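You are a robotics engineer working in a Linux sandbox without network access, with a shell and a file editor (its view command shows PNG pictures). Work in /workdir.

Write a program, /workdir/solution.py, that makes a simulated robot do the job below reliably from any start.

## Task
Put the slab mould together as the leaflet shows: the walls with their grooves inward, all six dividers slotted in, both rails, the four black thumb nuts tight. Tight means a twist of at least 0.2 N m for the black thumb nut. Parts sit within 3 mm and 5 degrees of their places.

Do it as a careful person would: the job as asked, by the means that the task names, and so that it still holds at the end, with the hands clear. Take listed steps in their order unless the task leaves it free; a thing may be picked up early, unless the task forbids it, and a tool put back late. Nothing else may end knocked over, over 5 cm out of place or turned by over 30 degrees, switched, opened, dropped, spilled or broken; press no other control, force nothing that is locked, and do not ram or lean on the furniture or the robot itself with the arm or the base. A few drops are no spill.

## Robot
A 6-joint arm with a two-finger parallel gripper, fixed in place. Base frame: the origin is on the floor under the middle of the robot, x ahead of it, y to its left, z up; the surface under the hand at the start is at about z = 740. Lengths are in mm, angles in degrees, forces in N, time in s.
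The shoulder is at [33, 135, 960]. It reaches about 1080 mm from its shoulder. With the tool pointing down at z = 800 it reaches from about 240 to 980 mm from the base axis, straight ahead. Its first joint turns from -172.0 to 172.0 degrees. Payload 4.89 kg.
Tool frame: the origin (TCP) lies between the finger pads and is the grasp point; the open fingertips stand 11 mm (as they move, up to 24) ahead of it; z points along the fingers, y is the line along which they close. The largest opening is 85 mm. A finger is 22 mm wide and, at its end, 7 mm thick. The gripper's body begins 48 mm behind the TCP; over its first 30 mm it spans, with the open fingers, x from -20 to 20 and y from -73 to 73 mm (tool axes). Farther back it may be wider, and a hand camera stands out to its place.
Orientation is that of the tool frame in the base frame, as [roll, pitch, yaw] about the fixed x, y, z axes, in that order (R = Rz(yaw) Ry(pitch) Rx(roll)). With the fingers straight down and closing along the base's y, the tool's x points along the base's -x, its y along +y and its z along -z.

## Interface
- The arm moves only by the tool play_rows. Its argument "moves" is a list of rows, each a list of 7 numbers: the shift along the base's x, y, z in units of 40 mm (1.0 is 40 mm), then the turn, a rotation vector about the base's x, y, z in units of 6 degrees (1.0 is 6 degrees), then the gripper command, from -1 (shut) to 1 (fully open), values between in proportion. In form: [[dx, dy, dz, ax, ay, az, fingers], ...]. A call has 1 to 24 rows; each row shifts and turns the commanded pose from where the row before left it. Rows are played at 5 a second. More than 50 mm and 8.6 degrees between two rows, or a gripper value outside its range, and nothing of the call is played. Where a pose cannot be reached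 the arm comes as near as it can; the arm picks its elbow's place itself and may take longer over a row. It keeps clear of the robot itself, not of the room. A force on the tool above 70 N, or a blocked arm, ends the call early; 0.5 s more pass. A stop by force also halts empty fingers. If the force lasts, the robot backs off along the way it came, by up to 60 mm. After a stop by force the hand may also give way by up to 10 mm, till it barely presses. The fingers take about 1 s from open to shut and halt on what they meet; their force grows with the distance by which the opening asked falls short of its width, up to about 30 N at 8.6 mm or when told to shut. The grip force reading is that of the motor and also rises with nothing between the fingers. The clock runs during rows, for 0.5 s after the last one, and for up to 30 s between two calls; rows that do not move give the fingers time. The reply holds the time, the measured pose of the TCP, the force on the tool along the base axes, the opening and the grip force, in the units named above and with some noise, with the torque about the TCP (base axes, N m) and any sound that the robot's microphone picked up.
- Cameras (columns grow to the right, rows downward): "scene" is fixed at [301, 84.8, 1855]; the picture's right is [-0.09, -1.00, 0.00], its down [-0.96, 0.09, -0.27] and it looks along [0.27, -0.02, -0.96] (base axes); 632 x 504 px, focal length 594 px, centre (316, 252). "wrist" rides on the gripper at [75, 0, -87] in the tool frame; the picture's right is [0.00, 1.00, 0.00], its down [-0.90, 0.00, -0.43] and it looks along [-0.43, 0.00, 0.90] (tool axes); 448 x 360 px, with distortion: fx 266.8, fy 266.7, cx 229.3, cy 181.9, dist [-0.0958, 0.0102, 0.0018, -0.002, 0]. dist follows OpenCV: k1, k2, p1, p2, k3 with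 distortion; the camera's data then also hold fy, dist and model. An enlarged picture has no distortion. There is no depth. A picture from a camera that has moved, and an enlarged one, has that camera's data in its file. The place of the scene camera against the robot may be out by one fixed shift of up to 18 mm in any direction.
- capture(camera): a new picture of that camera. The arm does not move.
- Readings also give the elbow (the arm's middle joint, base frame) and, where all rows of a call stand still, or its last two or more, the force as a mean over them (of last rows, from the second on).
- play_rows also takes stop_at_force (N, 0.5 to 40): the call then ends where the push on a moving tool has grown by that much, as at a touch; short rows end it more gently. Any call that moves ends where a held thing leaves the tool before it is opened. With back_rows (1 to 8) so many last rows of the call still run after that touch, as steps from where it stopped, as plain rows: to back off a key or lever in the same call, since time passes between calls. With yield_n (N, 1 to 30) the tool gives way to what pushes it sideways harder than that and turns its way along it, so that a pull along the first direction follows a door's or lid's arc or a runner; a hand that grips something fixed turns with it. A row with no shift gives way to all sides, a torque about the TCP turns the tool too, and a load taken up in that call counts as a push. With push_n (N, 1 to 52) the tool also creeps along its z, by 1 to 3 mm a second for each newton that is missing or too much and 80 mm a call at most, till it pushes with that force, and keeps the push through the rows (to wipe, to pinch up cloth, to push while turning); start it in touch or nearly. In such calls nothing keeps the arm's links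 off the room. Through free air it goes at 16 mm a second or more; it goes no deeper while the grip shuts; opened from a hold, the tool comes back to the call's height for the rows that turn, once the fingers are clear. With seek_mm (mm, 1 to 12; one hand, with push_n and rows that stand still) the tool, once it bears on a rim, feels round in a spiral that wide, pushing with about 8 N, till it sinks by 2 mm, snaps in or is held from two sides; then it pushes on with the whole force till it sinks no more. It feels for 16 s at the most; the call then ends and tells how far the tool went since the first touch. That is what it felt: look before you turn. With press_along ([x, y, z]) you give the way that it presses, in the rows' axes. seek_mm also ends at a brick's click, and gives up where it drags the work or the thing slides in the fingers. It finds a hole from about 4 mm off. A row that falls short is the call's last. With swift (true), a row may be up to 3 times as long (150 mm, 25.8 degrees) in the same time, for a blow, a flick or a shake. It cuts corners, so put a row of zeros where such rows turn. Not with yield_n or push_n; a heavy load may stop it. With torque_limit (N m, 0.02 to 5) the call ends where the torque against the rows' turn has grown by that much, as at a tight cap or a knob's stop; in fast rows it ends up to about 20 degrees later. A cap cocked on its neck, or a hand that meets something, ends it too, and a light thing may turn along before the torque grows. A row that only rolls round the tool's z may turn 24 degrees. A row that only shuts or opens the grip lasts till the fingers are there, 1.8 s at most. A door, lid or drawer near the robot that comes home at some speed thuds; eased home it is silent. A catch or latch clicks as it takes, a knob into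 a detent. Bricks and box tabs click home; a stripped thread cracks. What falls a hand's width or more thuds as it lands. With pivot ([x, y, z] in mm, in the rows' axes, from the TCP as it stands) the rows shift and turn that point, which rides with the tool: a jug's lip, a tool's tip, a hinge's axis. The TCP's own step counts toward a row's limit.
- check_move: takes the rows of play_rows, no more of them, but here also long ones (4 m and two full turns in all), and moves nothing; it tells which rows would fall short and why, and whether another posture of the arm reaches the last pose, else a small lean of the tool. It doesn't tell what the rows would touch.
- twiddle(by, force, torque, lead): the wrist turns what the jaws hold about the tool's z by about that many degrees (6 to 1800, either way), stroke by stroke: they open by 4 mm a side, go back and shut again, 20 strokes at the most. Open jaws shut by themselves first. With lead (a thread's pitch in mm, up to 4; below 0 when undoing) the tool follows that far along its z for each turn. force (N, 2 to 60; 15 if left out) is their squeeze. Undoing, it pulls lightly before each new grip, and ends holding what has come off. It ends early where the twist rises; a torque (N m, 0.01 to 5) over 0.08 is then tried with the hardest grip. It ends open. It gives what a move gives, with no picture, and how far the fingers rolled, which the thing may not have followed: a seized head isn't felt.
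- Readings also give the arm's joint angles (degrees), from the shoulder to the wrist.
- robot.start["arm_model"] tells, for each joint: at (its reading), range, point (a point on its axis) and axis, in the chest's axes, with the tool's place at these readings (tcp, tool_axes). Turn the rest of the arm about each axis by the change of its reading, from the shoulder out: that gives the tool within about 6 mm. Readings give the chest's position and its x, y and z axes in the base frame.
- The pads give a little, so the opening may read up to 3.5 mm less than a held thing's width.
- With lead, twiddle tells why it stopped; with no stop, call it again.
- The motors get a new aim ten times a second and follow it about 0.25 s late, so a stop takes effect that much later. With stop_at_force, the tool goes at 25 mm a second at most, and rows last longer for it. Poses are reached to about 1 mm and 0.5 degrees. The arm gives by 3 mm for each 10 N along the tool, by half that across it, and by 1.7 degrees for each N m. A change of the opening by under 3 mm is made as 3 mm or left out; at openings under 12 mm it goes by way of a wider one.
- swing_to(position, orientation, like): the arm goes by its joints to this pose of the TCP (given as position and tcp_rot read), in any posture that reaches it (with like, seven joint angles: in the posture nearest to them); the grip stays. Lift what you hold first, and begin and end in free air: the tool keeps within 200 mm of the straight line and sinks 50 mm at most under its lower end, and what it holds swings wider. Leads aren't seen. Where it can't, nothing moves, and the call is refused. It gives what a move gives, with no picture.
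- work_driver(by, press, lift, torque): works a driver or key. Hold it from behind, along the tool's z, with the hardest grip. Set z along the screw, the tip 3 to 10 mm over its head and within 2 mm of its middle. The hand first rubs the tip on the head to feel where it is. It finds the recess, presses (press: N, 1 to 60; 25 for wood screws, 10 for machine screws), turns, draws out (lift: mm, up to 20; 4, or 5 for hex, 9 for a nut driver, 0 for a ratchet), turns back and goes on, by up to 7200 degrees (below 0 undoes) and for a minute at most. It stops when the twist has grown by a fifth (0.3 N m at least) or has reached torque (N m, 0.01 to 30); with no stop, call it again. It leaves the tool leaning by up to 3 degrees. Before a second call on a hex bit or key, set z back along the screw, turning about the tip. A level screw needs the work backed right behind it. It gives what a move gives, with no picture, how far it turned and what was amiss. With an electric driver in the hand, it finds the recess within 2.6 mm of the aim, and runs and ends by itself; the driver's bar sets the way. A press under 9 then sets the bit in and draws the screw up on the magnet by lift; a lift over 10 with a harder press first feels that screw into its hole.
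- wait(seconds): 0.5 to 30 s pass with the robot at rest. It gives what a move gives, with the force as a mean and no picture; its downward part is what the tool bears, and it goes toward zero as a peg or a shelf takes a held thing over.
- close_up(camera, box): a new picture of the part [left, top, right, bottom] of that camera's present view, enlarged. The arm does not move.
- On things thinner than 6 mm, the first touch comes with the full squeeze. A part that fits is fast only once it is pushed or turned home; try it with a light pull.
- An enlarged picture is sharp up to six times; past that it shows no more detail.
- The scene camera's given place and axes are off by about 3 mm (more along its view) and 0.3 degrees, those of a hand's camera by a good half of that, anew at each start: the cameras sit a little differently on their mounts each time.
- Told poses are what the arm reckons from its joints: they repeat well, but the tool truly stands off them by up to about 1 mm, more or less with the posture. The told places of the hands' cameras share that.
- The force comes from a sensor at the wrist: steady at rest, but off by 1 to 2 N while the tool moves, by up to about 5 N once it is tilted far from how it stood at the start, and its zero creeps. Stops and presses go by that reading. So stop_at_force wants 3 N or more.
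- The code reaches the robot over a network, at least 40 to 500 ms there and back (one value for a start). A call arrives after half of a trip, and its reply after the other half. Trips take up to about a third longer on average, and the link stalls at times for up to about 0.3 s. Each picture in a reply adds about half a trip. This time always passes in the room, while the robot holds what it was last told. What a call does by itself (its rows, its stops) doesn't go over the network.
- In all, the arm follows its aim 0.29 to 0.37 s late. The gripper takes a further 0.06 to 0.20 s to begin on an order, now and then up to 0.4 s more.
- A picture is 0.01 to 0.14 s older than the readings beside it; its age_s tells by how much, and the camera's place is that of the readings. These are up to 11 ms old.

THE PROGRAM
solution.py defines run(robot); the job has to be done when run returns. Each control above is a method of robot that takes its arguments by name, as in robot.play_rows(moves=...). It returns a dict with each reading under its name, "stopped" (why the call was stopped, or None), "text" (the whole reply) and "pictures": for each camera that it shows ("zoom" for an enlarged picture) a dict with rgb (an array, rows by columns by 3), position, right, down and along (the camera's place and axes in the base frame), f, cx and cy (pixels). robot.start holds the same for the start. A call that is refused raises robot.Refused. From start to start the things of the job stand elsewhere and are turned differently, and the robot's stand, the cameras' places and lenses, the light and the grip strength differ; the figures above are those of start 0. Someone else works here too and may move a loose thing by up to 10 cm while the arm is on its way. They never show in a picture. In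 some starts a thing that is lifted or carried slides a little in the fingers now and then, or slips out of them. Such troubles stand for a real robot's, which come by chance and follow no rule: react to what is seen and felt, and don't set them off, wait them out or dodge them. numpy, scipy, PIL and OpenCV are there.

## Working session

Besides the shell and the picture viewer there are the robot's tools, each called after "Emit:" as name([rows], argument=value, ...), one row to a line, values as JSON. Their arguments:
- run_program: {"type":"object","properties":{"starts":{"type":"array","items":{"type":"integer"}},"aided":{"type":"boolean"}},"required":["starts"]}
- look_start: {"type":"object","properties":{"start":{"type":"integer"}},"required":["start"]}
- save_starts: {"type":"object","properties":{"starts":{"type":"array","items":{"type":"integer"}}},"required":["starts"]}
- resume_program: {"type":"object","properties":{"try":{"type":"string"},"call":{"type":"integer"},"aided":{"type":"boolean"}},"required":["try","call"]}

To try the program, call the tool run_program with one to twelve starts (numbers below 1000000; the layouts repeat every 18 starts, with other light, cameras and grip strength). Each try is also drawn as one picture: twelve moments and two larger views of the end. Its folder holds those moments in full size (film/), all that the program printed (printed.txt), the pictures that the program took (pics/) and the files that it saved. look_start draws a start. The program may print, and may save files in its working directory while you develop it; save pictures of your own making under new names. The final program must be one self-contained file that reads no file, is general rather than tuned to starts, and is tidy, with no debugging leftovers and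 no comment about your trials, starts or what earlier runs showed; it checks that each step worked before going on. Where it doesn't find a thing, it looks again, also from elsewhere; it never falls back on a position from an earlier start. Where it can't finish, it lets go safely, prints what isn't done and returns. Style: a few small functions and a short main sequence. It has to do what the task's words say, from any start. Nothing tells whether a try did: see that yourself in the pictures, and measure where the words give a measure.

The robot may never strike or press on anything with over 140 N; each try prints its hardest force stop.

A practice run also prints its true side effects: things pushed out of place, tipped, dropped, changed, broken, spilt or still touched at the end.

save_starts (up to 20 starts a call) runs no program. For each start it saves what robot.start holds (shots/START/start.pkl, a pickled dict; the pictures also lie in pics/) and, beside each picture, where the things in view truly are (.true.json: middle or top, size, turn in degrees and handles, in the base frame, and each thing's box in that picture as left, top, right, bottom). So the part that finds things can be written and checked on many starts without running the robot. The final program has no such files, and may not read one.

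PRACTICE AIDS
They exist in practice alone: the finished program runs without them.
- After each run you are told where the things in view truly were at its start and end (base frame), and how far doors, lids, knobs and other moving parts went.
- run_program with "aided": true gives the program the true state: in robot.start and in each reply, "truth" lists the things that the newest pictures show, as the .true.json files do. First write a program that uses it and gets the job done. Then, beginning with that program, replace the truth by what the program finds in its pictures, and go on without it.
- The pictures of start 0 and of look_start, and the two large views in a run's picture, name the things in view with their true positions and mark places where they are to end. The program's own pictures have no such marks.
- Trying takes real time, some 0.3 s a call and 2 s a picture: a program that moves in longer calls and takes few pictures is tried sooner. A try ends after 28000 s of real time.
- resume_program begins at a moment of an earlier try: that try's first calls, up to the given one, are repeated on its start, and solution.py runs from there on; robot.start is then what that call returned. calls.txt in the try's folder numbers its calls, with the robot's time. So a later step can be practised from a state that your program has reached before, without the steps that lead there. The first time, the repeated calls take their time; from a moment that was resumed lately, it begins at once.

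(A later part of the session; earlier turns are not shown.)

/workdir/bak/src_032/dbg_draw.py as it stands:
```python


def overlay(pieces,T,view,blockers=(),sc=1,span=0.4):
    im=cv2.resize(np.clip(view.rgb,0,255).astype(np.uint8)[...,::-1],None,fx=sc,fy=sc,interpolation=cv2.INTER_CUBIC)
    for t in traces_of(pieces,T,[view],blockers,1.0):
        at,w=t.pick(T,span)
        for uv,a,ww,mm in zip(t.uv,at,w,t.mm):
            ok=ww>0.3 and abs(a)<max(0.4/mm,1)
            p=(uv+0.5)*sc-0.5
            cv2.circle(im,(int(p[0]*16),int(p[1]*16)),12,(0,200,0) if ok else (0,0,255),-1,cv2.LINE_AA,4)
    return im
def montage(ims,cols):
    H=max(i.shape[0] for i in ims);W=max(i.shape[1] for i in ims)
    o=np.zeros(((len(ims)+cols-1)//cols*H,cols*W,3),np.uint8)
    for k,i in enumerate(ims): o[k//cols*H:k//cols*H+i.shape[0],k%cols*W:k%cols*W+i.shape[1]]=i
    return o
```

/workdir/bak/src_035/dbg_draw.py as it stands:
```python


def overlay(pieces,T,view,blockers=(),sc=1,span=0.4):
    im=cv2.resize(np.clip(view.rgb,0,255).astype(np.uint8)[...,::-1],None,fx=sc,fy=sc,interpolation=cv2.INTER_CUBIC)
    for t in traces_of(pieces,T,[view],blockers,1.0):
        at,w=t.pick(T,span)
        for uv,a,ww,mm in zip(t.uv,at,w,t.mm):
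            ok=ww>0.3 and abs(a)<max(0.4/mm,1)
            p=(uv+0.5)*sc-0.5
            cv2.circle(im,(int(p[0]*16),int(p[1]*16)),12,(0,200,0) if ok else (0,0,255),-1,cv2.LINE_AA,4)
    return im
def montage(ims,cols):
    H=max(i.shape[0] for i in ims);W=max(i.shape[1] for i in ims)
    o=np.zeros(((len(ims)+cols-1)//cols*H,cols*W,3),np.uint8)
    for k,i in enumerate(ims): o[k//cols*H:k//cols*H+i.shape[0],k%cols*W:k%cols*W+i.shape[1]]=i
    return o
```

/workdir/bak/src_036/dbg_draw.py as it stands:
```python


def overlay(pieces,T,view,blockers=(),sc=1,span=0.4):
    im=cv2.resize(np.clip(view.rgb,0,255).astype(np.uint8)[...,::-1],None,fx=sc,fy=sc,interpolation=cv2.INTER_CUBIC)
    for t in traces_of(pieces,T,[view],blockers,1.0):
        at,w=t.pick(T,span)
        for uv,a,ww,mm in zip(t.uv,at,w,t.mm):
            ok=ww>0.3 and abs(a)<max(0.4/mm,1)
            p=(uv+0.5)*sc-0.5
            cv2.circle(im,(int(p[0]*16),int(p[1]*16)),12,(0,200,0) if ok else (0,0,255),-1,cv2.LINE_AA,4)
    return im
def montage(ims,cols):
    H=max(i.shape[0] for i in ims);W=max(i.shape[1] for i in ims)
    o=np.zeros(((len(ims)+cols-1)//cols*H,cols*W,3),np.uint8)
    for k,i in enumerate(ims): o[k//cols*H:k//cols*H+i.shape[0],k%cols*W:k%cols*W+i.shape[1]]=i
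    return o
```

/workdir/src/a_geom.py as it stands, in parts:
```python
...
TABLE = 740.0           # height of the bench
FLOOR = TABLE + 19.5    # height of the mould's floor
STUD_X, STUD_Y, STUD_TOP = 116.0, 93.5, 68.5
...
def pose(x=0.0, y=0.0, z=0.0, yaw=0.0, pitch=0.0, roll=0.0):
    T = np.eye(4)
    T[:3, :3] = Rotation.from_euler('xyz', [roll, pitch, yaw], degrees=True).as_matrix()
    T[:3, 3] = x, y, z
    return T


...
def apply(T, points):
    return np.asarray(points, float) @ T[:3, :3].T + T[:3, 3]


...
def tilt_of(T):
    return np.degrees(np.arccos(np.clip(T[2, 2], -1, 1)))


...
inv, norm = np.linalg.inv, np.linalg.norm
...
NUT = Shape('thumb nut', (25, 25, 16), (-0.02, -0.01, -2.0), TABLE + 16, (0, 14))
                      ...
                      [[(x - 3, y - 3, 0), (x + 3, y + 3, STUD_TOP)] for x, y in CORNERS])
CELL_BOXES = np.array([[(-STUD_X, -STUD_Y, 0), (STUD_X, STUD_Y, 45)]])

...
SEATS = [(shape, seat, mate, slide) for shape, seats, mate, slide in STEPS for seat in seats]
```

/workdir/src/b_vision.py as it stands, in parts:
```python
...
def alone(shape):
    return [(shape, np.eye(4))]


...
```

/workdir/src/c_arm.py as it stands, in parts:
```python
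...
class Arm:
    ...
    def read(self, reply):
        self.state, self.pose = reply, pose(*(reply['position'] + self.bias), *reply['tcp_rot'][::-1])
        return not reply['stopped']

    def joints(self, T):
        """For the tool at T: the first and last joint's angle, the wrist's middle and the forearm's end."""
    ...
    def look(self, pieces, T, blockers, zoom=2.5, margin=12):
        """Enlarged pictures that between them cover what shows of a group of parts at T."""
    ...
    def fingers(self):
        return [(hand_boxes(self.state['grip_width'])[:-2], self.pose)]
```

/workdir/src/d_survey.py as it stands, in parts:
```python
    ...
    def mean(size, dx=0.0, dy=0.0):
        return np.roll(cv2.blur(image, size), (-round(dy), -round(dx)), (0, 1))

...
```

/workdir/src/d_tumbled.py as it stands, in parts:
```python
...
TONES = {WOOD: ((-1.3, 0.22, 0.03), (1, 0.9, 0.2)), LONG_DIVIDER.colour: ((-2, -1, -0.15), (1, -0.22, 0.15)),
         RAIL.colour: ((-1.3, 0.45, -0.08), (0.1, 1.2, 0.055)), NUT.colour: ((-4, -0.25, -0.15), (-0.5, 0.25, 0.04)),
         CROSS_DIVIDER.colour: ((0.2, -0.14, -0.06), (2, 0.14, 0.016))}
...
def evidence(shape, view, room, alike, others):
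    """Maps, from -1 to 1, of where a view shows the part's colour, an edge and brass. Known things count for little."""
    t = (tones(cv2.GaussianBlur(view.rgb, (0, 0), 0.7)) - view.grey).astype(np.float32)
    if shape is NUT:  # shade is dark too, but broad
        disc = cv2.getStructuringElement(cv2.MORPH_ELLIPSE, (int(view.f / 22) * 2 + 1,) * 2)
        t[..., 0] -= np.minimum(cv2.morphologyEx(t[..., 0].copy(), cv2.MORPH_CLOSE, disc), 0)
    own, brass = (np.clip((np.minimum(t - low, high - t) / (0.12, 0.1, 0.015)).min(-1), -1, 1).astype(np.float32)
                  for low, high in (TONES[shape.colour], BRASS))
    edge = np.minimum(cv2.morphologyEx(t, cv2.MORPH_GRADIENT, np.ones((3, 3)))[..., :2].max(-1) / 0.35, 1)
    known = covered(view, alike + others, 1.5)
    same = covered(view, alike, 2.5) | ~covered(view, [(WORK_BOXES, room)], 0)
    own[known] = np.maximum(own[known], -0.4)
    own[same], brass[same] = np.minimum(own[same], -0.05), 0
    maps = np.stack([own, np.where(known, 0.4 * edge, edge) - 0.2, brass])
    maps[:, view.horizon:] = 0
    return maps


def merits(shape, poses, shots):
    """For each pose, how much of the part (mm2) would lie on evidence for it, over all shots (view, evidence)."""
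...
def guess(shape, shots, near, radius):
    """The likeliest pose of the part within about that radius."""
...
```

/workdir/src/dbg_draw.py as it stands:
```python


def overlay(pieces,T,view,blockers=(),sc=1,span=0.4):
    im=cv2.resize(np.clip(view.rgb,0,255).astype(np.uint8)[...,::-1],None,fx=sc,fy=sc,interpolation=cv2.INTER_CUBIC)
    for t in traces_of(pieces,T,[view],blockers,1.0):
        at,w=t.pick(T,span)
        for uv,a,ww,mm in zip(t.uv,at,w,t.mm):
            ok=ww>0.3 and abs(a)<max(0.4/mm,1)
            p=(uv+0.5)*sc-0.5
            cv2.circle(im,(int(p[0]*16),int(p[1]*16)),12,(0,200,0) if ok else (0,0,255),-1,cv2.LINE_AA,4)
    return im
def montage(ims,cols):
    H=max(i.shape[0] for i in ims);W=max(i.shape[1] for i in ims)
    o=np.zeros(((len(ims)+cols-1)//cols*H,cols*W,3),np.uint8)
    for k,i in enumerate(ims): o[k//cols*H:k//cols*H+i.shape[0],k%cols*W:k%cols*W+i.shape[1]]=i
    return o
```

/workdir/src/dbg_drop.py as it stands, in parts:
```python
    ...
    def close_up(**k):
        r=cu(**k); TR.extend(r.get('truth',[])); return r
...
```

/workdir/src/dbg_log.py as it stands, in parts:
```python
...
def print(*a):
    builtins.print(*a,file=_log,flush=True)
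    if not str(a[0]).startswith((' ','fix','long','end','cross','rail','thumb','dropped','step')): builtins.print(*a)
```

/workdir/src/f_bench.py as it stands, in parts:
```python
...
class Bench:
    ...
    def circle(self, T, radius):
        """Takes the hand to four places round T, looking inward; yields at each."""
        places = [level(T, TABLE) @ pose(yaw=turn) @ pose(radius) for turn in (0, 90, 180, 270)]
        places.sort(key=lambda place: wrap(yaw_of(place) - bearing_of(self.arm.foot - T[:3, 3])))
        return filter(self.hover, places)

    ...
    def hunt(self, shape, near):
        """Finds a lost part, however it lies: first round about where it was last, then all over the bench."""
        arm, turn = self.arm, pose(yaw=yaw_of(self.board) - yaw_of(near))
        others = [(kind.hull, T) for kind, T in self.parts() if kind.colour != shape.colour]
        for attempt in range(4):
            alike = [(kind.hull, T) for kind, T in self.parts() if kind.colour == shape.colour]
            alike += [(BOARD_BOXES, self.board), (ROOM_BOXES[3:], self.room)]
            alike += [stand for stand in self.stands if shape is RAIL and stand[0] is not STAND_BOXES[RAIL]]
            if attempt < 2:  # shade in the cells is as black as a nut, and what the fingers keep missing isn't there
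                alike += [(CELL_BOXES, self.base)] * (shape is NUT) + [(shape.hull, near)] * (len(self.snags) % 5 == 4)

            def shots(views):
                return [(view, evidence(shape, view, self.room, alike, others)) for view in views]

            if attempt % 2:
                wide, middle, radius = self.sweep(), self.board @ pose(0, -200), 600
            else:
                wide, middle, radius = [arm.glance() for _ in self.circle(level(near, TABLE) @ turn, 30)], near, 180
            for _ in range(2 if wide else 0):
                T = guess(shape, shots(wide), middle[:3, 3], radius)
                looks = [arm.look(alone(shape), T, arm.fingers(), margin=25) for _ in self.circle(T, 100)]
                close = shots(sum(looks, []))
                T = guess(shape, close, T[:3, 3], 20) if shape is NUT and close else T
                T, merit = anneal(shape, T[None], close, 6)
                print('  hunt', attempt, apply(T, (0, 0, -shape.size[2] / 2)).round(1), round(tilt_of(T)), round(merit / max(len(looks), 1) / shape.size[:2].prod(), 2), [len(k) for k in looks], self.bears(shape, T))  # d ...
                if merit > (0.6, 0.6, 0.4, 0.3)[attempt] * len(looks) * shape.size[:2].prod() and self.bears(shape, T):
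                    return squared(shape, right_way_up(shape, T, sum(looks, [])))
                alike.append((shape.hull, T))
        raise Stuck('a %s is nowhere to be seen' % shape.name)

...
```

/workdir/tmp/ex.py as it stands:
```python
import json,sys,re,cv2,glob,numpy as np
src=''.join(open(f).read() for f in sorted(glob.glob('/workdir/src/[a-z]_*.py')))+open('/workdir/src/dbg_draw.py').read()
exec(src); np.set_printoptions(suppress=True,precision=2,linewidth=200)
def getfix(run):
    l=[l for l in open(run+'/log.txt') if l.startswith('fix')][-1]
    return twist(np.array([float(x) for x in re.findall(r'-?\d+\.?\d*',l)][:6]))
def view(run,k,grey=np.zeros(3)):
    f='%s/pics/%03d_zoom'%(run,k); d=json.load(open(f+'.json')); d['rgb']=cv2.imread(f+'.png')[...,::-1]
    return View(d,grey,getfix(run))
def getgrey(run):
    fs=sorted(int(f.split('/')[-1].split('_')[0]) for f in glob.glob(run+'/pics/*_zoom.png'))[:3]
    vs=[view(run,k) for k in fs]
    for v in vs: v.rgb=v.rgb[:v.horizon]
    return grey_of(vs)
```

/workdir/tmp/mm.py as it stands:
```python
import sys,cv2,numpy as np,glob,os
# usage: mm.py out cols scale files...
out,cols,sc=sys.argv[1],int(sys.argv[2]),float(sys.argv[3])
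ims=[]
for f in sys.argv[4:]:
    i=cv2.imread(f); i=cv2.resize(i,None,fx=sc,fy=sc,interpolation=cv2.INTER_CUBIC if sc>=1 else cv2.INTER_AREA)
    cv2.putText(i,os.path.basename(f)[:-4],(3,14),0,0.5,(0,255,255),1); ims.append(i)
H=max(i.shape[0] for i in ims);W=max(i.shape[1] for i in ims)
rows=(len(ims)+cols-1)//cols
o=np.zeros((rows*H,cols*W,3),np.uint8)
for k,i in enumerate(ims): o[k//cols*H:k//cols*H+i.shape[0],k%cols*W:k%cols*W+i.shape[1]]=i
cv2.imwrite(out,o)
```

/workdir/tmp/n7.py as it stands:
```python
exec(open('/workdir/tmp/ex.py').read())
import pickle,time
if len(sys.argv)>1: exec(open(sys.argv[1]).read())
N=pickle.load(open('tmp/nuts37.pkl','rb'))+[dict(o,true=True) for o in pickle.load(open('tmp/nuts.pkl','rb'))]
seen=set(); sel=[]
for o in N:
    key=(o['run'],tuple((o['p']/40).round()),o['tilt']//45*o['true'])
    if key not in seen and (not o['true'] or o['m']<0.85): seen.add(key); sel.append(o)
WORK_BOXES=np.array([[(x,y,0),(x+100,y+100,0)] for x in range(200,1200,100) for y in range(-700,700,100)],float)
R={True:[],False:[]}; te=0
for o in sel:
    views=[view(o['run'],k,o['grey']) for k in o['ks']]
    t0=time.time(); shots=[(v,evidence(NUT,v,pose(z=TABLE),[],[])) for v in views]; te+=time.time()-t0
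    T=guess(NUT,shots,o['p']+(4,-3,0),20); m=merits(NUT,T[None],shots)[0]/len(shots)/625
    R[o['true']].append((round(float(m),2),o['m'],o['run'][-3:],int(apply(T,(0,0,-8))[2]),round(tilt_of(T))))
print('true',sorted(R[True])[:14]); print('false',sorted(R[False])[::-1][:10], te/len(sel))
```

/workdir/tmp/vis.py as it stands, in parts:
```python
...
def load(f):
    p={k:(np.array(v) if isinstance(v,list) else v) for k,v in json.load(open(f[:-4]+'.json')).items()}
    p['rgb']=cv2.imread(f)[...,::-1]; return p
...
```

```bash
cd /workdir; for b in -0.4 -0.3; do echo "TONES[NUT.colour]=((-4,-0.25,-0.15),($b,0.25,0.04))" > tmp/v$b.py; python3 tmp/n7.py tmp/v$b.py & done; wait
```

```text
true [(0.32, 0.49, '173', 775, 30), (0.33, 0.51, '173', 784, 28), (0.35, 0.36, '173', 780, 4), (0.4, 0.36, '179', 806, 27), (0.45, 0.0, '167', 821, 3), (0.73, 0.39, '165', 750, 39), (0.77, 0.81, '140', 747, 6), (0.77, 0.83, '176', 747, 6), (0.81, 0.42, '165', 753, 93), (0.81, 0.76, '173', 753, 86), (0.81, 0.76, 't65', 753, 92), (0.82, 0.48, '165', 753, 90), (0.82, 0.81, '160', 754, 90), (0.82, 0.82, '163', 753, 90)]
false [(0.91, 0.17, 't65', 748, 7), (0.89, 0.11, 't65', 747, 5), (0.43, 0.47, '179', 791, 34), (0.33, 0.32, '178', 755, 63), (0.28, 0.34, '163', 788, 33), (0.26, 0.29, '178', 756, 15), (0.25, 0.32, '178', 751, 38), (0.21, 0.58, '169', 744, 96), (0.21, 0.46, '169', 746, 82), (0.21, 0.4, '163', 749, 28)] 0.46451452855140934
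true [(0.22, 0.49, '173', 773, 28), (0.27, 0.36, '173', 780, 5), (0.28, 0.51, '173', 769, 6), (0.39, 0.36, '179', 806, 33), (0.41, 0.0, '167', 821, 3), (0.65, 0.83, '176', 747, 7), (0.67, 0.39, '165', 750, 39), (0.67, 0.81, '140', 747, 7), (0.75, 0.83, '142', 747, 6), (0.78, 0.42, '165', 753, 92), (0.79, 0.48, '165', 753, 90), (0.79, 0.76, '173', 752, 87), (0.79, 0.76, 't65', 753, 92), (0.8, 0.74, '179', 747, 5)]
false [(0.91, 0.17, 't65', 748, 6), (0.89, 0.11, 't65', 747, 5), (0.41, 0.47, '179', 780, 49), (0.39, 0.34, '163', 810, 24), (0.29, 0.32, '178', 761, 52), (0.2, 0.29, '178', 752, 20), (0.19, 0.32, '178', 798, 10), (0.16, 0.4, '163', 750, 44), (0.16, 0.22, 't65', 774, 27), (0.14, 0.64, '167', 782, 11)] 0.4844528398206157
```

```bash
cd /workdir; sed -i 's/(-0.5, 0.25, 0.04))/(-0.33, 0.25, 0.04))/' src/d_tumbled.py; cat > tmp/n8.py <<'E'
exec(open('/workdir/tmp/ex.py').read())
import pickle,time
WORK_BOXES=np.array([[(x,y,0),(x+100,y+100,0)] for x in range(200,1000,100) for y in range(-700,500,100)],float)
C={163:((601,-30,-87),(700,-105,813),(702,-139)),167:((649,-155,-174),(529,-181,822),(543,-260)),178:((615,-276,-166),(705,-157,828),(706,-157)),179:((599,-396,-147),(614,-278,813),(646,-256))}
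ims=[]
for s,(b,p,near) in C.items():
    run='runs/037_start%d'%s; grey=getgrey(run); base=pose(b[0],b[1],FLOOR,b[2])
    ks=sorted(int(x.split('/')[-1].split('_')[0]) for x in glob.glob(run+'/pics/*_zoom.json'))
    J={k:json.load(open('%s/pics/%03d_zoom.json'%(run,k))) for k in ks}
    groups=[]; cur=[]
    for k in ks:
        if J[k]['f']<400: cur.append(k)
        else:
            if k>300 and len(cur)>=3: groups.append(cur)
            cur=[]
    others=[(sh.hull,base@seat) for sh,seat,_,_ in SEATS[:12]]; alike=[(CELL_BOXES,base)]
    n=0
    for g in groups:
        views=[view(run,k,grey) for k in g]
        for v in views: v.size[1],v.rgb=v.horizon,v.rgb[:v.horizon]
        mid=np.mean([v.pose[:2,3] for v in views],0); wide=len(g)>6
        if not wide and norm(mid-near)>60: continue
        if wide and n==0: continue
        shots=[(v,evidence(NUT,v,pose(z=TABLE),alike,others)) for v in views]
        T=guess(NUT,shots,(*(mid if wide else near),0),600 if wide else 180); c=apply(T,(0,0,-8))
        P=pose(p[0],p[1],p[2]+8)
        print(s,g[0],len(g),c.round(),round(tilt_of(T)),round(merits(NUT,T[None],shots)[0]/625,2),'true',p,[round(m/625,2) for m in merits(NUT,np.array([P,P@pose(z=-16,roll=180)]),shots)]); n+=1
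        if n==1:
            for v,m in shots[:2]: ims+=[np.clip(v.rgb[...,::-1],0,255).astype(np.uint8),cv2.cvtColor((m[0]*127+128).astype(np.uint8),cv2.COLOR_GRAY2BGR)]
        if n==2: break
cv2.imwrite('tmp/a.png',montage([cv2.resize(i,None,fx=.75,fy=.75) for i in ims],4))
E
python3 tmp/n8.py
```

```text
163 693 4 [ 702. -104.  813.] 176 1.78 true (700, -105, 813) [np.float64(-0.04), np.float64(1.37)]
163 721 16 [832. 272. 747.] 78 2.08 true (700, -105, 813) [np.float64(0.05), np.float64(1.65)]
167 729 4 [ 526. -180.  822.] 60 0.26 true (529, -181, 822) [np.float64(0.09), np.float64(-1.4)]
167 752 16 [546.  98. 747.] 3 2.31 true (529, -181, 822) [np.float64(-0.04), np.float64(-0.01)]
178 757 4 [ 705. -158.  829.] 31 1.45 true (705, -157, 828) [np.float64(1.32), np.float64(-1.45)]
178 781 16 [641. 101. 747.] 5 2.75 true (705, -157, 828) [np.float64(0.76), np.float64(-1.89)]
179 835 4 [ 681. -185.  748.] 12 3.43 true (614, -278, 813) [np.float64(-0.43), np.float64(-0.91)]
179 877 4 [798. -77. 748.] 11 1.31 true (614, -278, 813) [np.float64(0.05), np.float64(0.4)]
```

View /workdir/tmp/a.png

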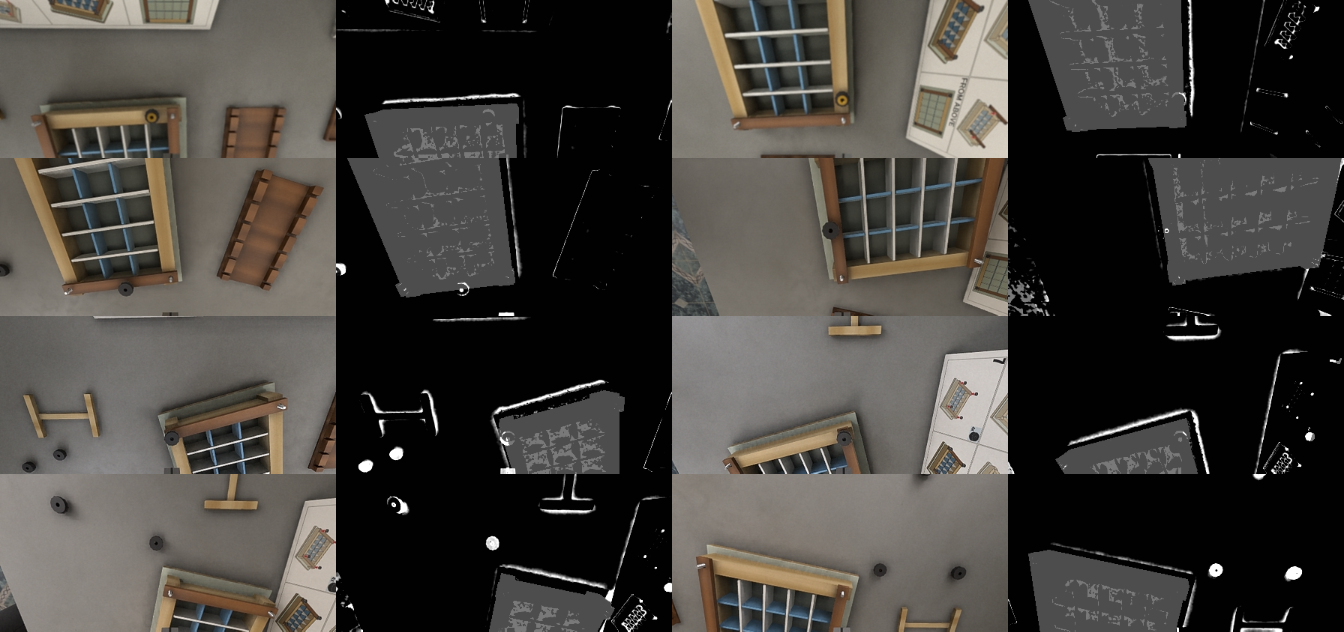

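```bash
cd /workdir; python3 - <<'E'
def sub(f,a,b):
    s=open(f).read(); assert s.count(a)==1,(f,a,s.count(a)); open(f,'w').write(s.replace(a,b))
sub('src/d_tumbled.py','cv2.morphologyEx(t[..., 0].copy(), cv2.MORPH_CLOSE, disc)','cv2.morphologyEx(t[..., 0] * (abs(t[..., 1]) < 0.3), cv2.MORPH_CLOSE, disc)')
sub('src/a_geom.py','CELL_BOXES = np.array([[(-STUD_X, -STUD_Y, 0), (STUD_X, STUD_Y, 45)]])',"CELL_BOXES = np.array([[(-103, -76, 44), (103, 76, 45)]])  # the mould's open top")
sub('src/f_bench.py','''                looks = [arm.look(alone(shape), T, arm.fingers(), margin=25) for _ in self.circle(T, 100)]
''','''                aside = 100 - max(apply(T, shape.hull[0])[:, 2].mean() - TABLE - 20, 0) / 1.6
                looks = [arm.look(alone(shape), T, arm.fingers(), margin=25) for _ in self.circle(T, aside)]
''')
E
grep -n CELL_BOXES src/*.py | cut -c1-80; python3 tmp/n8.py & python3 tmp/n7.py; wait
```

```text
src/a_geom.py:159:CELL_BOXES = np.array([[(-103, -76, 44), (103, 76, 45)]])  # t
src/f_bench.py:198:                alike += [(CELL_BOXES, self.base)] * (shape i
163 693 4 [ 701. -104.  813.] 172 4.33 true (700, -105, 813) [np.float64(0.18), np.float64(4.03)]
163 721 16 [832. 273. 748.] 80 2.08 true (700, -105, 813) [np.float64(0.56), np.float64(3.22)]
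167 729 4 [ 527. -181.  821.] 24 2.28 true (529, -181, 822) [np.float64(2.09), np.float64(-1.28)]
167 752 16 [546.  98. 747.] 2 2.34 true (529, -181, 822) [np.float64(1.11), np.float64(-0.98)]
178 757 4 [ 707. -156.  829.] 34 2.98 true (705, -157, 828) [np.float64(2.85), np.float64(-1.91)]
178 781 16 [641. 101. 747.] 2 2.76 true (705, -157, 828) [np.float64(1.13), np.float64(-1.73)]
179 835 4 [ 681. -185.  748.] 13 3.44 true (614, -278, 813) [np.float64(-0.43), np.float64(-3.83)]
179 877 4 [ 614. -279.  811.] 171 4.19 true (614, -278, 813) [np.float64(0.58), np.float64(3.6)]
true [(0.44, 0.36, '179', 809, 23), (0.52, 0.36, '173', 784, 11), (0.54, 0.49, '173', 775, 35), (0.54, 0.51, '173', 781, 25), (0.63, 0.0, '167', 820, 8), (0.74, 0.39, '165', 750, 39), (0.8, 0.42, '165', 753, 93), (0.81, 0.48, '165', 753, 89), (0.81, 0.76, '173', 752, 86), (0.81, 0.76, 't65', 753, 92), (0.82, 0.81, '140', 747, 5), (0.82, 0.81, '160', 754, 88), (0.82, 0.82, '163', 753, 91), (0.82, 0.82, '173', 752, 91)]
false [(0.91, 0.17, 't65', 748, 6), (0.89, 0.11, 't65', 747, 5), (0.42, 0.47, '179', 776, 20), (0.35, 0.64, '167', 785, 13), (0.34, 0.61, '167', 805, 39), (0.33, 0.7, '167', 777, 57), (0.32, 0.32, '178', 755, 60), (0.31, 0.32, '178', 749, 27), (0.31, 0.29, '178', 780, 20), (0.23, 0.34, '163', 767, 52)] 0.47901864974729474
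```

View /workdir/tmp/a.png

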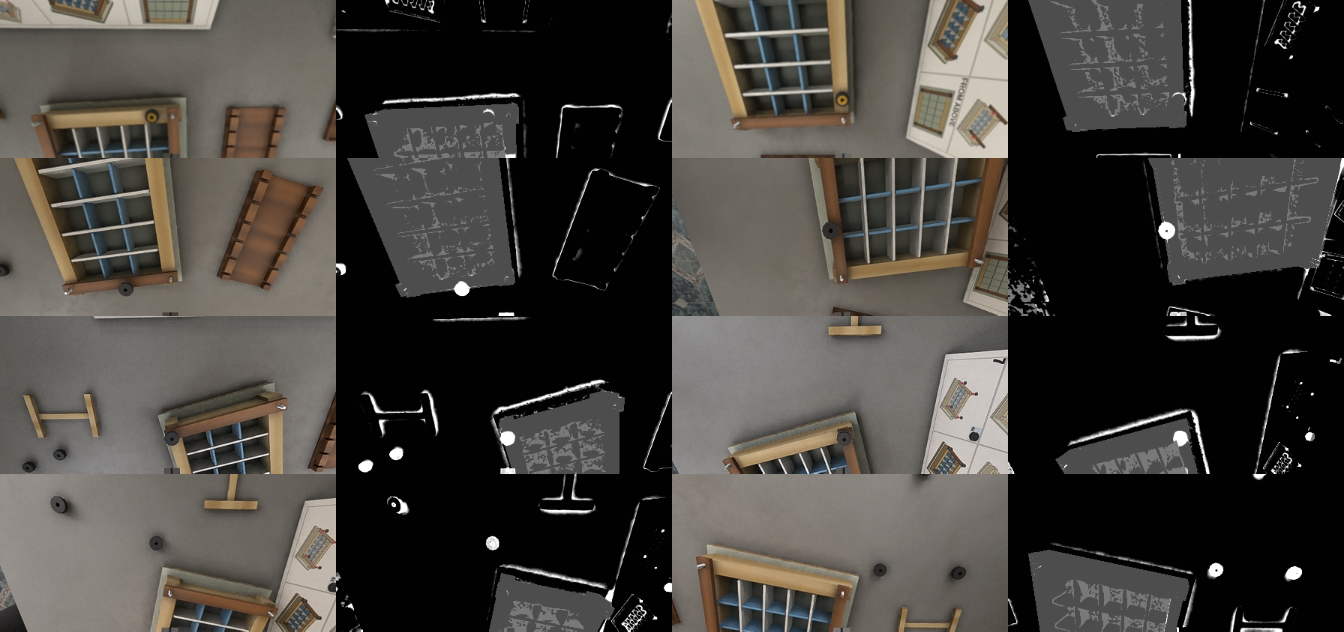

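```bash
cd /workdir; python3 - <<'E'
import pickle
N=[o for o in pickle.load(open('/workdir/tmp/nuts37.pkl','rb')) if '169' in o['run']]
for o in N[:3]: print(o['ks'],o['p'])
E
grep -v "play_rows$\|close_up$\|check_move$\|twiddle$" runs/037_start169/calls.txt | head; ls runs/037_start169/pics | grep -c png; grep -n "HARD" runs/037_start169/log.txt | cut -c1-250; awk '$2>1290 && $2<1440 {printf "%s:%s:%s ", $1,$2,substr($4,1,2)}' runs/037_start169/calls.txt
```

```text
[780, 782, 784, 787] [ 872.7 -139.7  747.9]
[818, 820, 822, 824] [ 917.  -164.9  749.1]
[847, 849, 851, 854] [ 917.  -165.5  749.2]
676
222:  HARD stopped in row 11: the arm was blocked (forearm on something outside); the commanded pose is now the [909.8, -158.0, 781.5] [-0.5, 1.3, 0.8]
725:1294.8:pl 726:1295.2:cl 727:1301.3:pl 728:1306.0:pl 729:1306.4:cl 730:1309.3:pl 731:1313.9:pl 732:1314.4:cl 733:1314.9:cl 734:1315.5:cl 735:1316.1:cl 736:1322.9:pl 737:1324.6:pl 738:1324.9:cl 739:1327.7:pl 740:1331.1:pl 741:1333.5:pl 742:1333.9:cl 743:1336.9:pl 744:1338.5:pl 745:1340.8:pl 746:1343.5:pl 747:1344.7:pl 748:1350.6:pl 749:1354.3:pl 750:1354.7:cl 751:1359.6:pl 752:1359.9:cl 753:1364.7:pl 754:1365.1:cl 755:1369.9:pl 756:1370.3:cl 757:1377.2:pl 758:1382.0:pl 759:1382.3:cl 760:1387.4:pl 761:1387.8:cl 762:1392.6:pl 763:1393.0:cl 764:1397.8:pl 765:1398.2:cl 766:1405.9:pl 767:1408.2:pl 768:1411.6:pl 769:1416.0:pl 770:1417.6:pl 771:1418.0:cl 772:1421.0:pl 773:1423.8:pl 774:1425.4:pl 775:1427.2:pl 776:1433.0:pl 777:1435.6:pl 778:1436.0:cl 
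```

```bash
cd /workdir; cat > solution.py <<'E'
def run(robot):
    s=robot.start
    print({k:s[k] for k in ('position','tcp_rot','joint angles','elbow','stopped')})
    robot.capture(camera='scene')
    robot.close_up(camera='scene',box=[300,0,560,210])
E
```

```text
(no output)
```

Emit:
resume_program(try="037_start169", call=769, aided=true)

```text
start 169: the program ran to its end; ended at 1417 s after 2 calls; force stops 0; side effects: none; picture: runs/038_start169/film.png
truly, at the start (base frame, mm): slab mould base middle [561.0, -196.0, 784.0], turned 3.0 degrees; long wall middle [639.0, 129.0, 762.0], turned -81.0 degrees; end wall middle [803.0, -496.0, 762.0], turned -59.0 degrees; long divider middle [642.0, -449.0, 769.0], turned -63.0 degrees; clamp rail middle [751.0, 143.0, 756.0], turned -75.0 degrees; long wall middle [448.0, 99.0, 762.0], turned 88.0 degrees; end wall middle [813.0, -249.0, 762.0], turned -108.0 degrees; long divider middle [672.0, -433.0, 769.0], turned -63.0 degrees; clamp rail middle [803.0, 157.0, 756.0], turned -75.0 degrees; cross divider middle [521.0, -511.0, 769.0], turned -63.0 degrees; cross divider middle [551.0, -495.0, 769.0], turned -63.0 degrees; cross divider middle [581.0, -480.0, 769.0], turned -63.0 degrees; cross divider middle [611.0, -464.0, 769.0], turned -63.0 degrees; black thumb nut middle [813.0, -128.0, 748.0], turned 178.0 degrees; black thumb nut middle [888.0, -20.0, 748.0], turned 11.0 degrees; black thumb nut middle [885.0, -219.0, 748.0], turned -140.0 degrees
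truly, at the end (base frame, mm): slab mould base middle [564.0, -193.0, 784.0], turned 1.0 degrees; long wall middle [566.0, -284.0, 782.0], turned -179.0 degrees; long divider middle [565.0, -221.0, 782.0], turned 1.0 degrees; clamp rail middle [681.0, -191.0, 809.0], turned -89.0 degrees; long wall middle [562.0, -102.0, 782.0], turned 1.0 degrees; clamp rail middle [448.0, -196.0, 809.0], turned -89.0 degrees; cross divider middle [499.0, -195.0, 782.0], turned -90.0 degrees; cross divider middle [631.0, -193.0, 782.0], turned -90.0 degrees; cross divider middle [542.0, -194.0, 782.0], turned -90.0 degrees; cross divider middle [586.0, -194.0, 782.0], turned -90.0 degrees; black thumb nut middle [918.0, -165.0, 748.0], turned -118.0 degrees; black thumb nut middle [888.0, -20.0, 748.0], turned 11.0 degrees; black thumb nut middle [885.0, -219.0, 748.0], turned -140.0 degrees; black thumb nut middle [889.0, -115.0, 748.0], turned -128.0 degrees; slab mould leaflet middle [1027.0, -176.0, 873.0], turned -91.0 degrees; rail rest middle [777.0, 150.0, 746.0], turned -75.0 degrees
{'position': [909.6, -158.1, 781.4], 'tcp_rot': [179.8, 42.5, 169.9], 'joint angles': [-21.7, 57.2, 0.0, 82.0, 181.1, 82.0, -8.6], 'elbow': [395.0, -126.0, 1189.8], 'stopped': 'stopped in row 11: the arm was blocked (forearm on something outside); the commanded pose is now the measured one'}
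```

```bash
cd /workdir; ls runs/038_start169/pics | tail -4; python3 tmp/mm.py tmp/a.png 2 1 $(ls runs/038_start169/pics/*.png | tail -2); cat > tmp/f1.py <<'E'
exec(open('/workdir/tmp/ex.py').read())
import pickle
class R: start=pickle.load(open(sorted(glob.glob('shots/*/start.pkl'))[0],'rb'))
a=Arm(R); a.foot[:]=a.foot
T=pose(909.6,-158.1,781.4,169.9,42.5,179.8); print(a.foot,a.joints(T)); print(R.start['arm_model']['point'], R.start['arm_model']['axis'])
E
python3 tmp/f1.py
```

```text
830_scene.json
830_scene.png
831_zoom.json
831_zoom.png
[ 60.1   0.  959.8] (np.float64(-21.741495417844067), np.float64(-8.641268515921446), array([ 748.49, -130.26,  959.82]), array([ 629.7 , -227.15,  893.07]))
[[60.0, 0.0, 0.0], [33.3, 135.4, 0.0], [33.3, 135.4, 0.0], [-13.2, -7.3, 418.6], [367.3, 67.7, 361.2], [342.7, 192.3, 361.2], [440.9, 211.6, 261.3]] [[0.0, 0.0, 1.0], [-0.1935, 0.9811, 0.0], [0.0, 0.0, 0.0], [-0.1935, 0.9811, 0.0], [0.1935, -0.9811, 0.0], [-0.9811, -0.1935, -0.0008], [0.0009, -0.0003, -1.0]]
```

View /workdir/tmp/a.png

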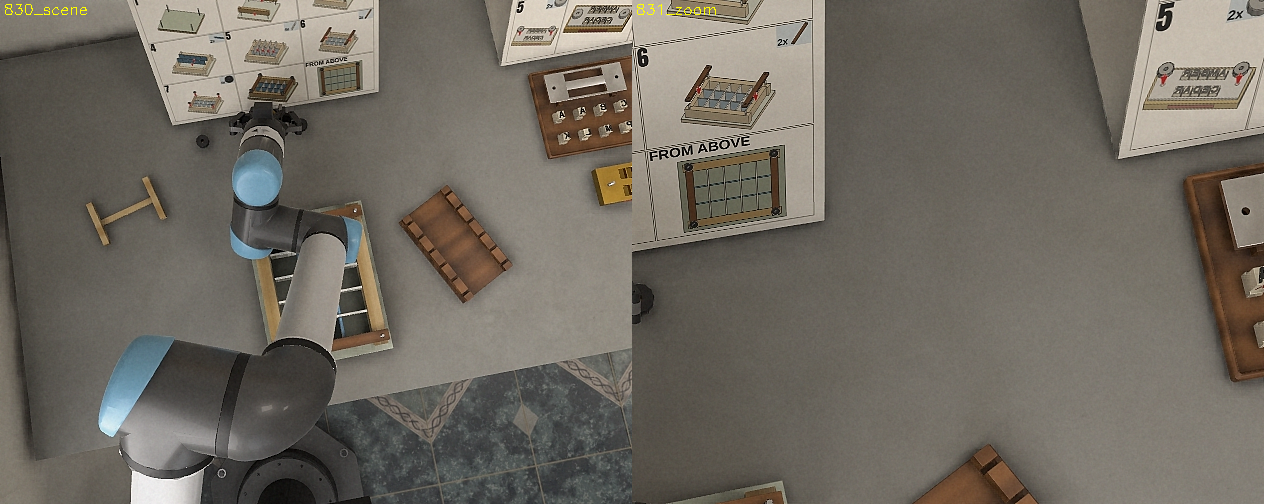

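```bash
cd /workdir && ls && wc -l src/*.py && cat build.sh final.sh && cat src/c_arm.py
```

```text
__pycache__
bak
build.sh
final.sh
pics
runs
shots
solution.py
src
start0
tmp
   182 src/a_geom.py
   215 src/b_vision.py
   188 src/c_arm.py
    86 src/d_survey.py
   137 src/d_tumbled.py
    10 src/dbg_drag.py
    16 src/dbg_draw.py
    53 src/dbg_drop.py
    79 src/dbg_inject.py
    17 src/dbg_log.py
     5 src/dbg_nonut.py
    20 src/dbg_nut.py
    19 src/dbg_off.py
    18 src/dbg_reach.py
    16 src/dbg_rec1.py
    50 src/dbg_slide.py
    31 src/dbg_steps.py
    45 src/dbg_topple.py
    19 src/dbg_truth.py
   145 src/e_plan.py
   245 src/f_bench.py
   222 src/g_hand.py
   133 src/h_job.py
  1951 total
#!/bin/bash
# usage: build.sh [dbg files...]
cd /workdir; cat src/[a-z]_*.py "$@" > solution.py; python3 -m py_compile solution.py && wc -l solution.py
#!/bin/bash
cd /workdir; cat src/[a-z]_*.py | grep -v '# dbg$' > solution.py; python3 -m py_compile solution.py && wc -l solution.py


# ---------------------------------------------------------------- arm and hand camera

def downward(x, y, z, yaw):
    """The tool pointing down, with its x (the camera's side) toward yaw."""
    return pose(x, y, z, yaw, 0, 180)


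def raised(T, dz):
    return pose(z=dz) @ T


def tip_of(opening):
    """How far the fingertips stand ahead of the TCP."""
    return 24.3 - 57.0 * (1 - np.sqrt(1 - ((opening / 2 - 5) / 57.0) ** 2))


def hand_boxes(opening):
    """The fingers and the hand's body as boxes in the tool's frame; the last one is the camera."""
    y, z = opening / 2, tip_of(opening)
    finger = np.array([[(-11, y, z - 15), (11, y + 8, z)], [(-12, y, z - 40), (12, y + 14, z - 15)],
                       [(-20, y - 2, z - 52), (20, y + 30, z - 34)], [(-20, y - 2, -80), (20, 73, z - 48)]])
    body = [[(-20, -40, -80), (20, 40, -48)], [(-68, -45, -160), (45, 45, -68)], [(45, -18, -125), (98, 18, -66)]]
    return np.vstack([finger, np.sort(finger * [1, -1, 1], axis=1), body])


class Arm:
    def __init__(self, robot):
        self.robot, self.opening, self.bias = robot, 85.0, np.zeros(3)
        self.read(robot.start)
        self.lens = robot.start['pictures']['wrist']
        self.grey, self.fix = np.zeros(3), np.eye(4)
        self.mount = inv(self.pose) @ View(self.lens, self.grey, self.fix).told
        self.foot = np.add(robot.start['arm_model']['point'][0], robot.start['chest position'])

    def ask(self, control, **arguments):
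        try:
            return getattr(self.robot, control)(**arguments)
        except self.robot.Refused as refusal:
            raise Trouble(str(refusal)) from None

    def read(self, reply):
        self.state, self.pose = reply, pose(*(reply['position'] + self.bias), *reply['tcp_rot'][::-1])
        return not reply['stopped']

    def joints(self, T):
        """For the tool at T: the first and last joint's angle, the wrist's middle and the forearm's end."""
        wrist = apply(T, (0, 0, -242))
        x, y = (wrist - self.foot)[:2]
        first = np.arctan2(y, x) - np.arcsin(min(134.0 / np.hypot(x, y), 1.0))
        side = np.array([-np.sin(first), np.cos(first), 0.0])
        out = unit(np.cross(T[:3, 2], side))
        last = np.arctan2(out @ T[:3, 1], -out @ T[:3, 0])
        return np.degrees(first), np.degrees(last), wrist, wrist - 100 * out - 134 * side

    def wrist(self, T):
        """Points along the middle of the wrist's three housings."""
        _, _, wrist, forearm = self.joints(T)
        return np.vstack([apply(T, np.linspace((0, 0, -150), (0, 0, -260), 4)), np.linspace(wrist, forearm, 5)])

    def reaches(self, T):
        _, last, _, forearm = self.joints(T)
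        return abs(last) < 168 and 130 < norm(forearm - self.foot) < 809

    def clears(self, poses):
        """Whether the robot's own body lets the arm come by way of these poses to the last of them."""
        rows = [self.row(start, end).tolist() for start, end in zip([self.pose] + poses, poses)]
        return '%d (row' % len(rows) not in self.ask('check_move', moves=rows)['text']

    def row(self, start, end):
        turn = Rotation.from_matrix(end[:3, :3] @ start[:3, :3].T).as_rotvec(degrees=True)
        return np.r_[(end[:3, 3] - start[:3, 3]) / 40, turn / 6, self.opening / 42.5 - 1]

    def rows(self, poses, step=35.0, turn=8.0):
        rows = []
        for start, end in zip([self.pose] + poses, poses):
            whole = self.row(start, end)
            n = int(np.ceil(max(norm(whole[:3]) * 40 / step, norm(whole[3:6]) * 6 / turn, 0.5)))
            rows += [np.r_[whole[:6] / n, whole[6]].tolist()] * n
        return rows

    def still(self, count):
        return [self.row(np.eye(4), np.eye(4)).tolist()] * count

    def play(self, rows, **options):
        """Plays the rows; says whether all of them ran. Only the touch that was asked for may end them early."""
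        for k in range(0, len(rows), 24):
            if not self.read(self.ask('play_rows', moves=rows[k:k + 24], **options)):
                if 'left the tool' in self.state['stopped'] or not options:
                    raise Trouble(self.state['stopped'].split(';')[0])
                return False
        return True

    def move(self, *poses, step=35.0, rest=2, **options):
        return self.play(self.rows(list(poses), step) + self.still(rest), **options)

    def feel(self, goal, step=3.0, force=5.0):
        """Goes slowly toward the goal until it touches something; says whether it came all the way."""
        return self.move(goal, step=step, rest=0, stop_at_force=force)

    @property
    def lowest(self):
        """The height of the lowest fingertip."""
        return apply(self.pose, [(x, 0, tip_of(self.state['grip_width'])) for x in (-11, 11)])[:, 2].min()

    def between(self, start, end):
        """Poses from start to end that turn the hand the way round that its last joint allows."""
        spins = [first + 180 - last for first, last, *_ in map(self.joints, (start, end))]
        tilts = [untwist(T @ inv(downward(0, 0, 0, spin)))[3:] for T, spin in zip((start, end), spins)]
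        count, poses = int(max(abs(spins[1] - spins[0]) / 45, norm((end - start)[:2, 3]) / 200)) + 1, []
        for k in np.arange(1, count + 1) / count:
            place, tilt, spin = (a + k * (b - a) for a, b in ((start[:3, 3], end[:3, 3]), tilts, spins))
            poses.append(twist(np.r_[place, tilt]) @ downward(0, 0, 0, spin))
        return poses

    def settle(self, goal):
        """Comes to the goal finely. Tiny steps aren't followed, so an axis that is off swings out and back."""
        for k in itertools.count():
            self.locate()
            miss = self.row(self.pose, goal)[:6]
            off = abs(miss * [40, 40, 40, 6, 6, 6]) > (0.24, 0.24, 0.8, 0.2, 0.2, 0.08)
            if not off.any() or k == 8:
                print('  settle', (miss * [40, 40, 40, 6, 6, 6]).round(2), k)  # dbg
                return
            swing, fingers = off * [0.07, 0.07, 0.07, 0.2, 0.2, 0.25], self.still(1)[0][6]
            out = swing + off * miss * (0.6 if k else 1.0)
            self.play([[*out, fingers], *self.still(1), [*-swing, fingers], *self.still(2)])

    def agree(self, pairs):
        """Makes readings and pictures tell the same tool pose, from pairs (pose read, camera's told pose)."""
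        A = np.vstack([np.hstack([T[:3, :3], np.eye(3)[:, :2]]) for T, _ in pairs])
        v = np.linalg.lstsq(A, np.concatenate([(told - T)[:3, 3] for T, told in pairs]), rcond=None)[0]
        self.mount[:3, :3] = Rotation.from_matrix([(inv(T) @ told)[:3, :3] for T, told in pairs]).mean().as_matrix()
        self.mount[:3, 3], self.bias = v[:3], self.bias + [*v[3:], 0]

    def grip(self, opening):
        self.opening = opening
        self.play(self.still(6))
        return self.state['grip_width']

    @property
    def camera(self):
        return self.pose @ self.mount @ self.fix

    def pixels(self, points):
        """Where points lie in the hand camera's own, distorted picture."""
        p = apply(inv(self.camera), points)
        xy = np.clip(p[:, :2] / np.maximum(p[:, 2:], 1.0), -1.5, 1.5)
        k1, k2 = self.lens.get('dist', (0, 0))[:2]
        r = (xy ** 2).sum(1, keepdims=True)
        return xy * (1 + k1 * r + k2 * r * r) * self.lens['f'] + [self.lens['cx'], self.lens['cy']]

    def picture(self, box=None):
        box = [0, 0, *self.lens['rgb'].shape[1::-1]] if box is None else [int(v) for v in box]
        view = View(self.ask('close_up', camera='wrist', box=box)['pictures']['zoom'], self.grey, self.fix)
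        self.pose = view.told @ inv(self.mount)
        return view

    def locate(self):
        """A picture tells the hand's pose more finely than a move's readings do."""
        self.picture([200, 160, 250, 200])

    def glance(self):
        """A wide picture, without the part that the fingers reach into."""
        view = self.picture()
        view.size[1], view.rgb = view.horizon, view.rgb[:view.horizon]
        return view

    def look(self, pieces, T, blockers, zoom=2.5, margin=12):
        """Enlarged pictures that between them cover what shows of a group of parts at T."""
        points = np.vstack([rows[:, :3] for _, rows in showing(pieces, T, self.camera[:3, 3], blockers)])
        size = np.array(self.lens['rgb'].shape[1::-1])
        uv, tile, views = self.pixels(apply(T, points)), size / zoom, []
        uv = uv[((uv > 2) & (uv < size - 2)).all(1)]
        if not len(uv):
            return views
        low, high = np.maximum(uv.min(0) - margin, 0), np.minimum(uv.max(0) + margin, size)
        counts = np.ceil((high - low) / tile).astype(int)
        for cell in itertools.product(*map(range, counts)):
            middle = low + (np.array(cell) + 0.5) * (high - low) / counts
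            corner = np.clip(middle - tile / 2, 0, size - tile)
            if (abs(uv - middle) < (high - low) / counts / 2).all(1).sum() >= 8:
                views.append(self.picture(np.r_[corner, corner + tile]))
        return views

    def fingers(self):
        return [(hand_boxes(self.state['grip_width'])[:-2], self.pose)]
```

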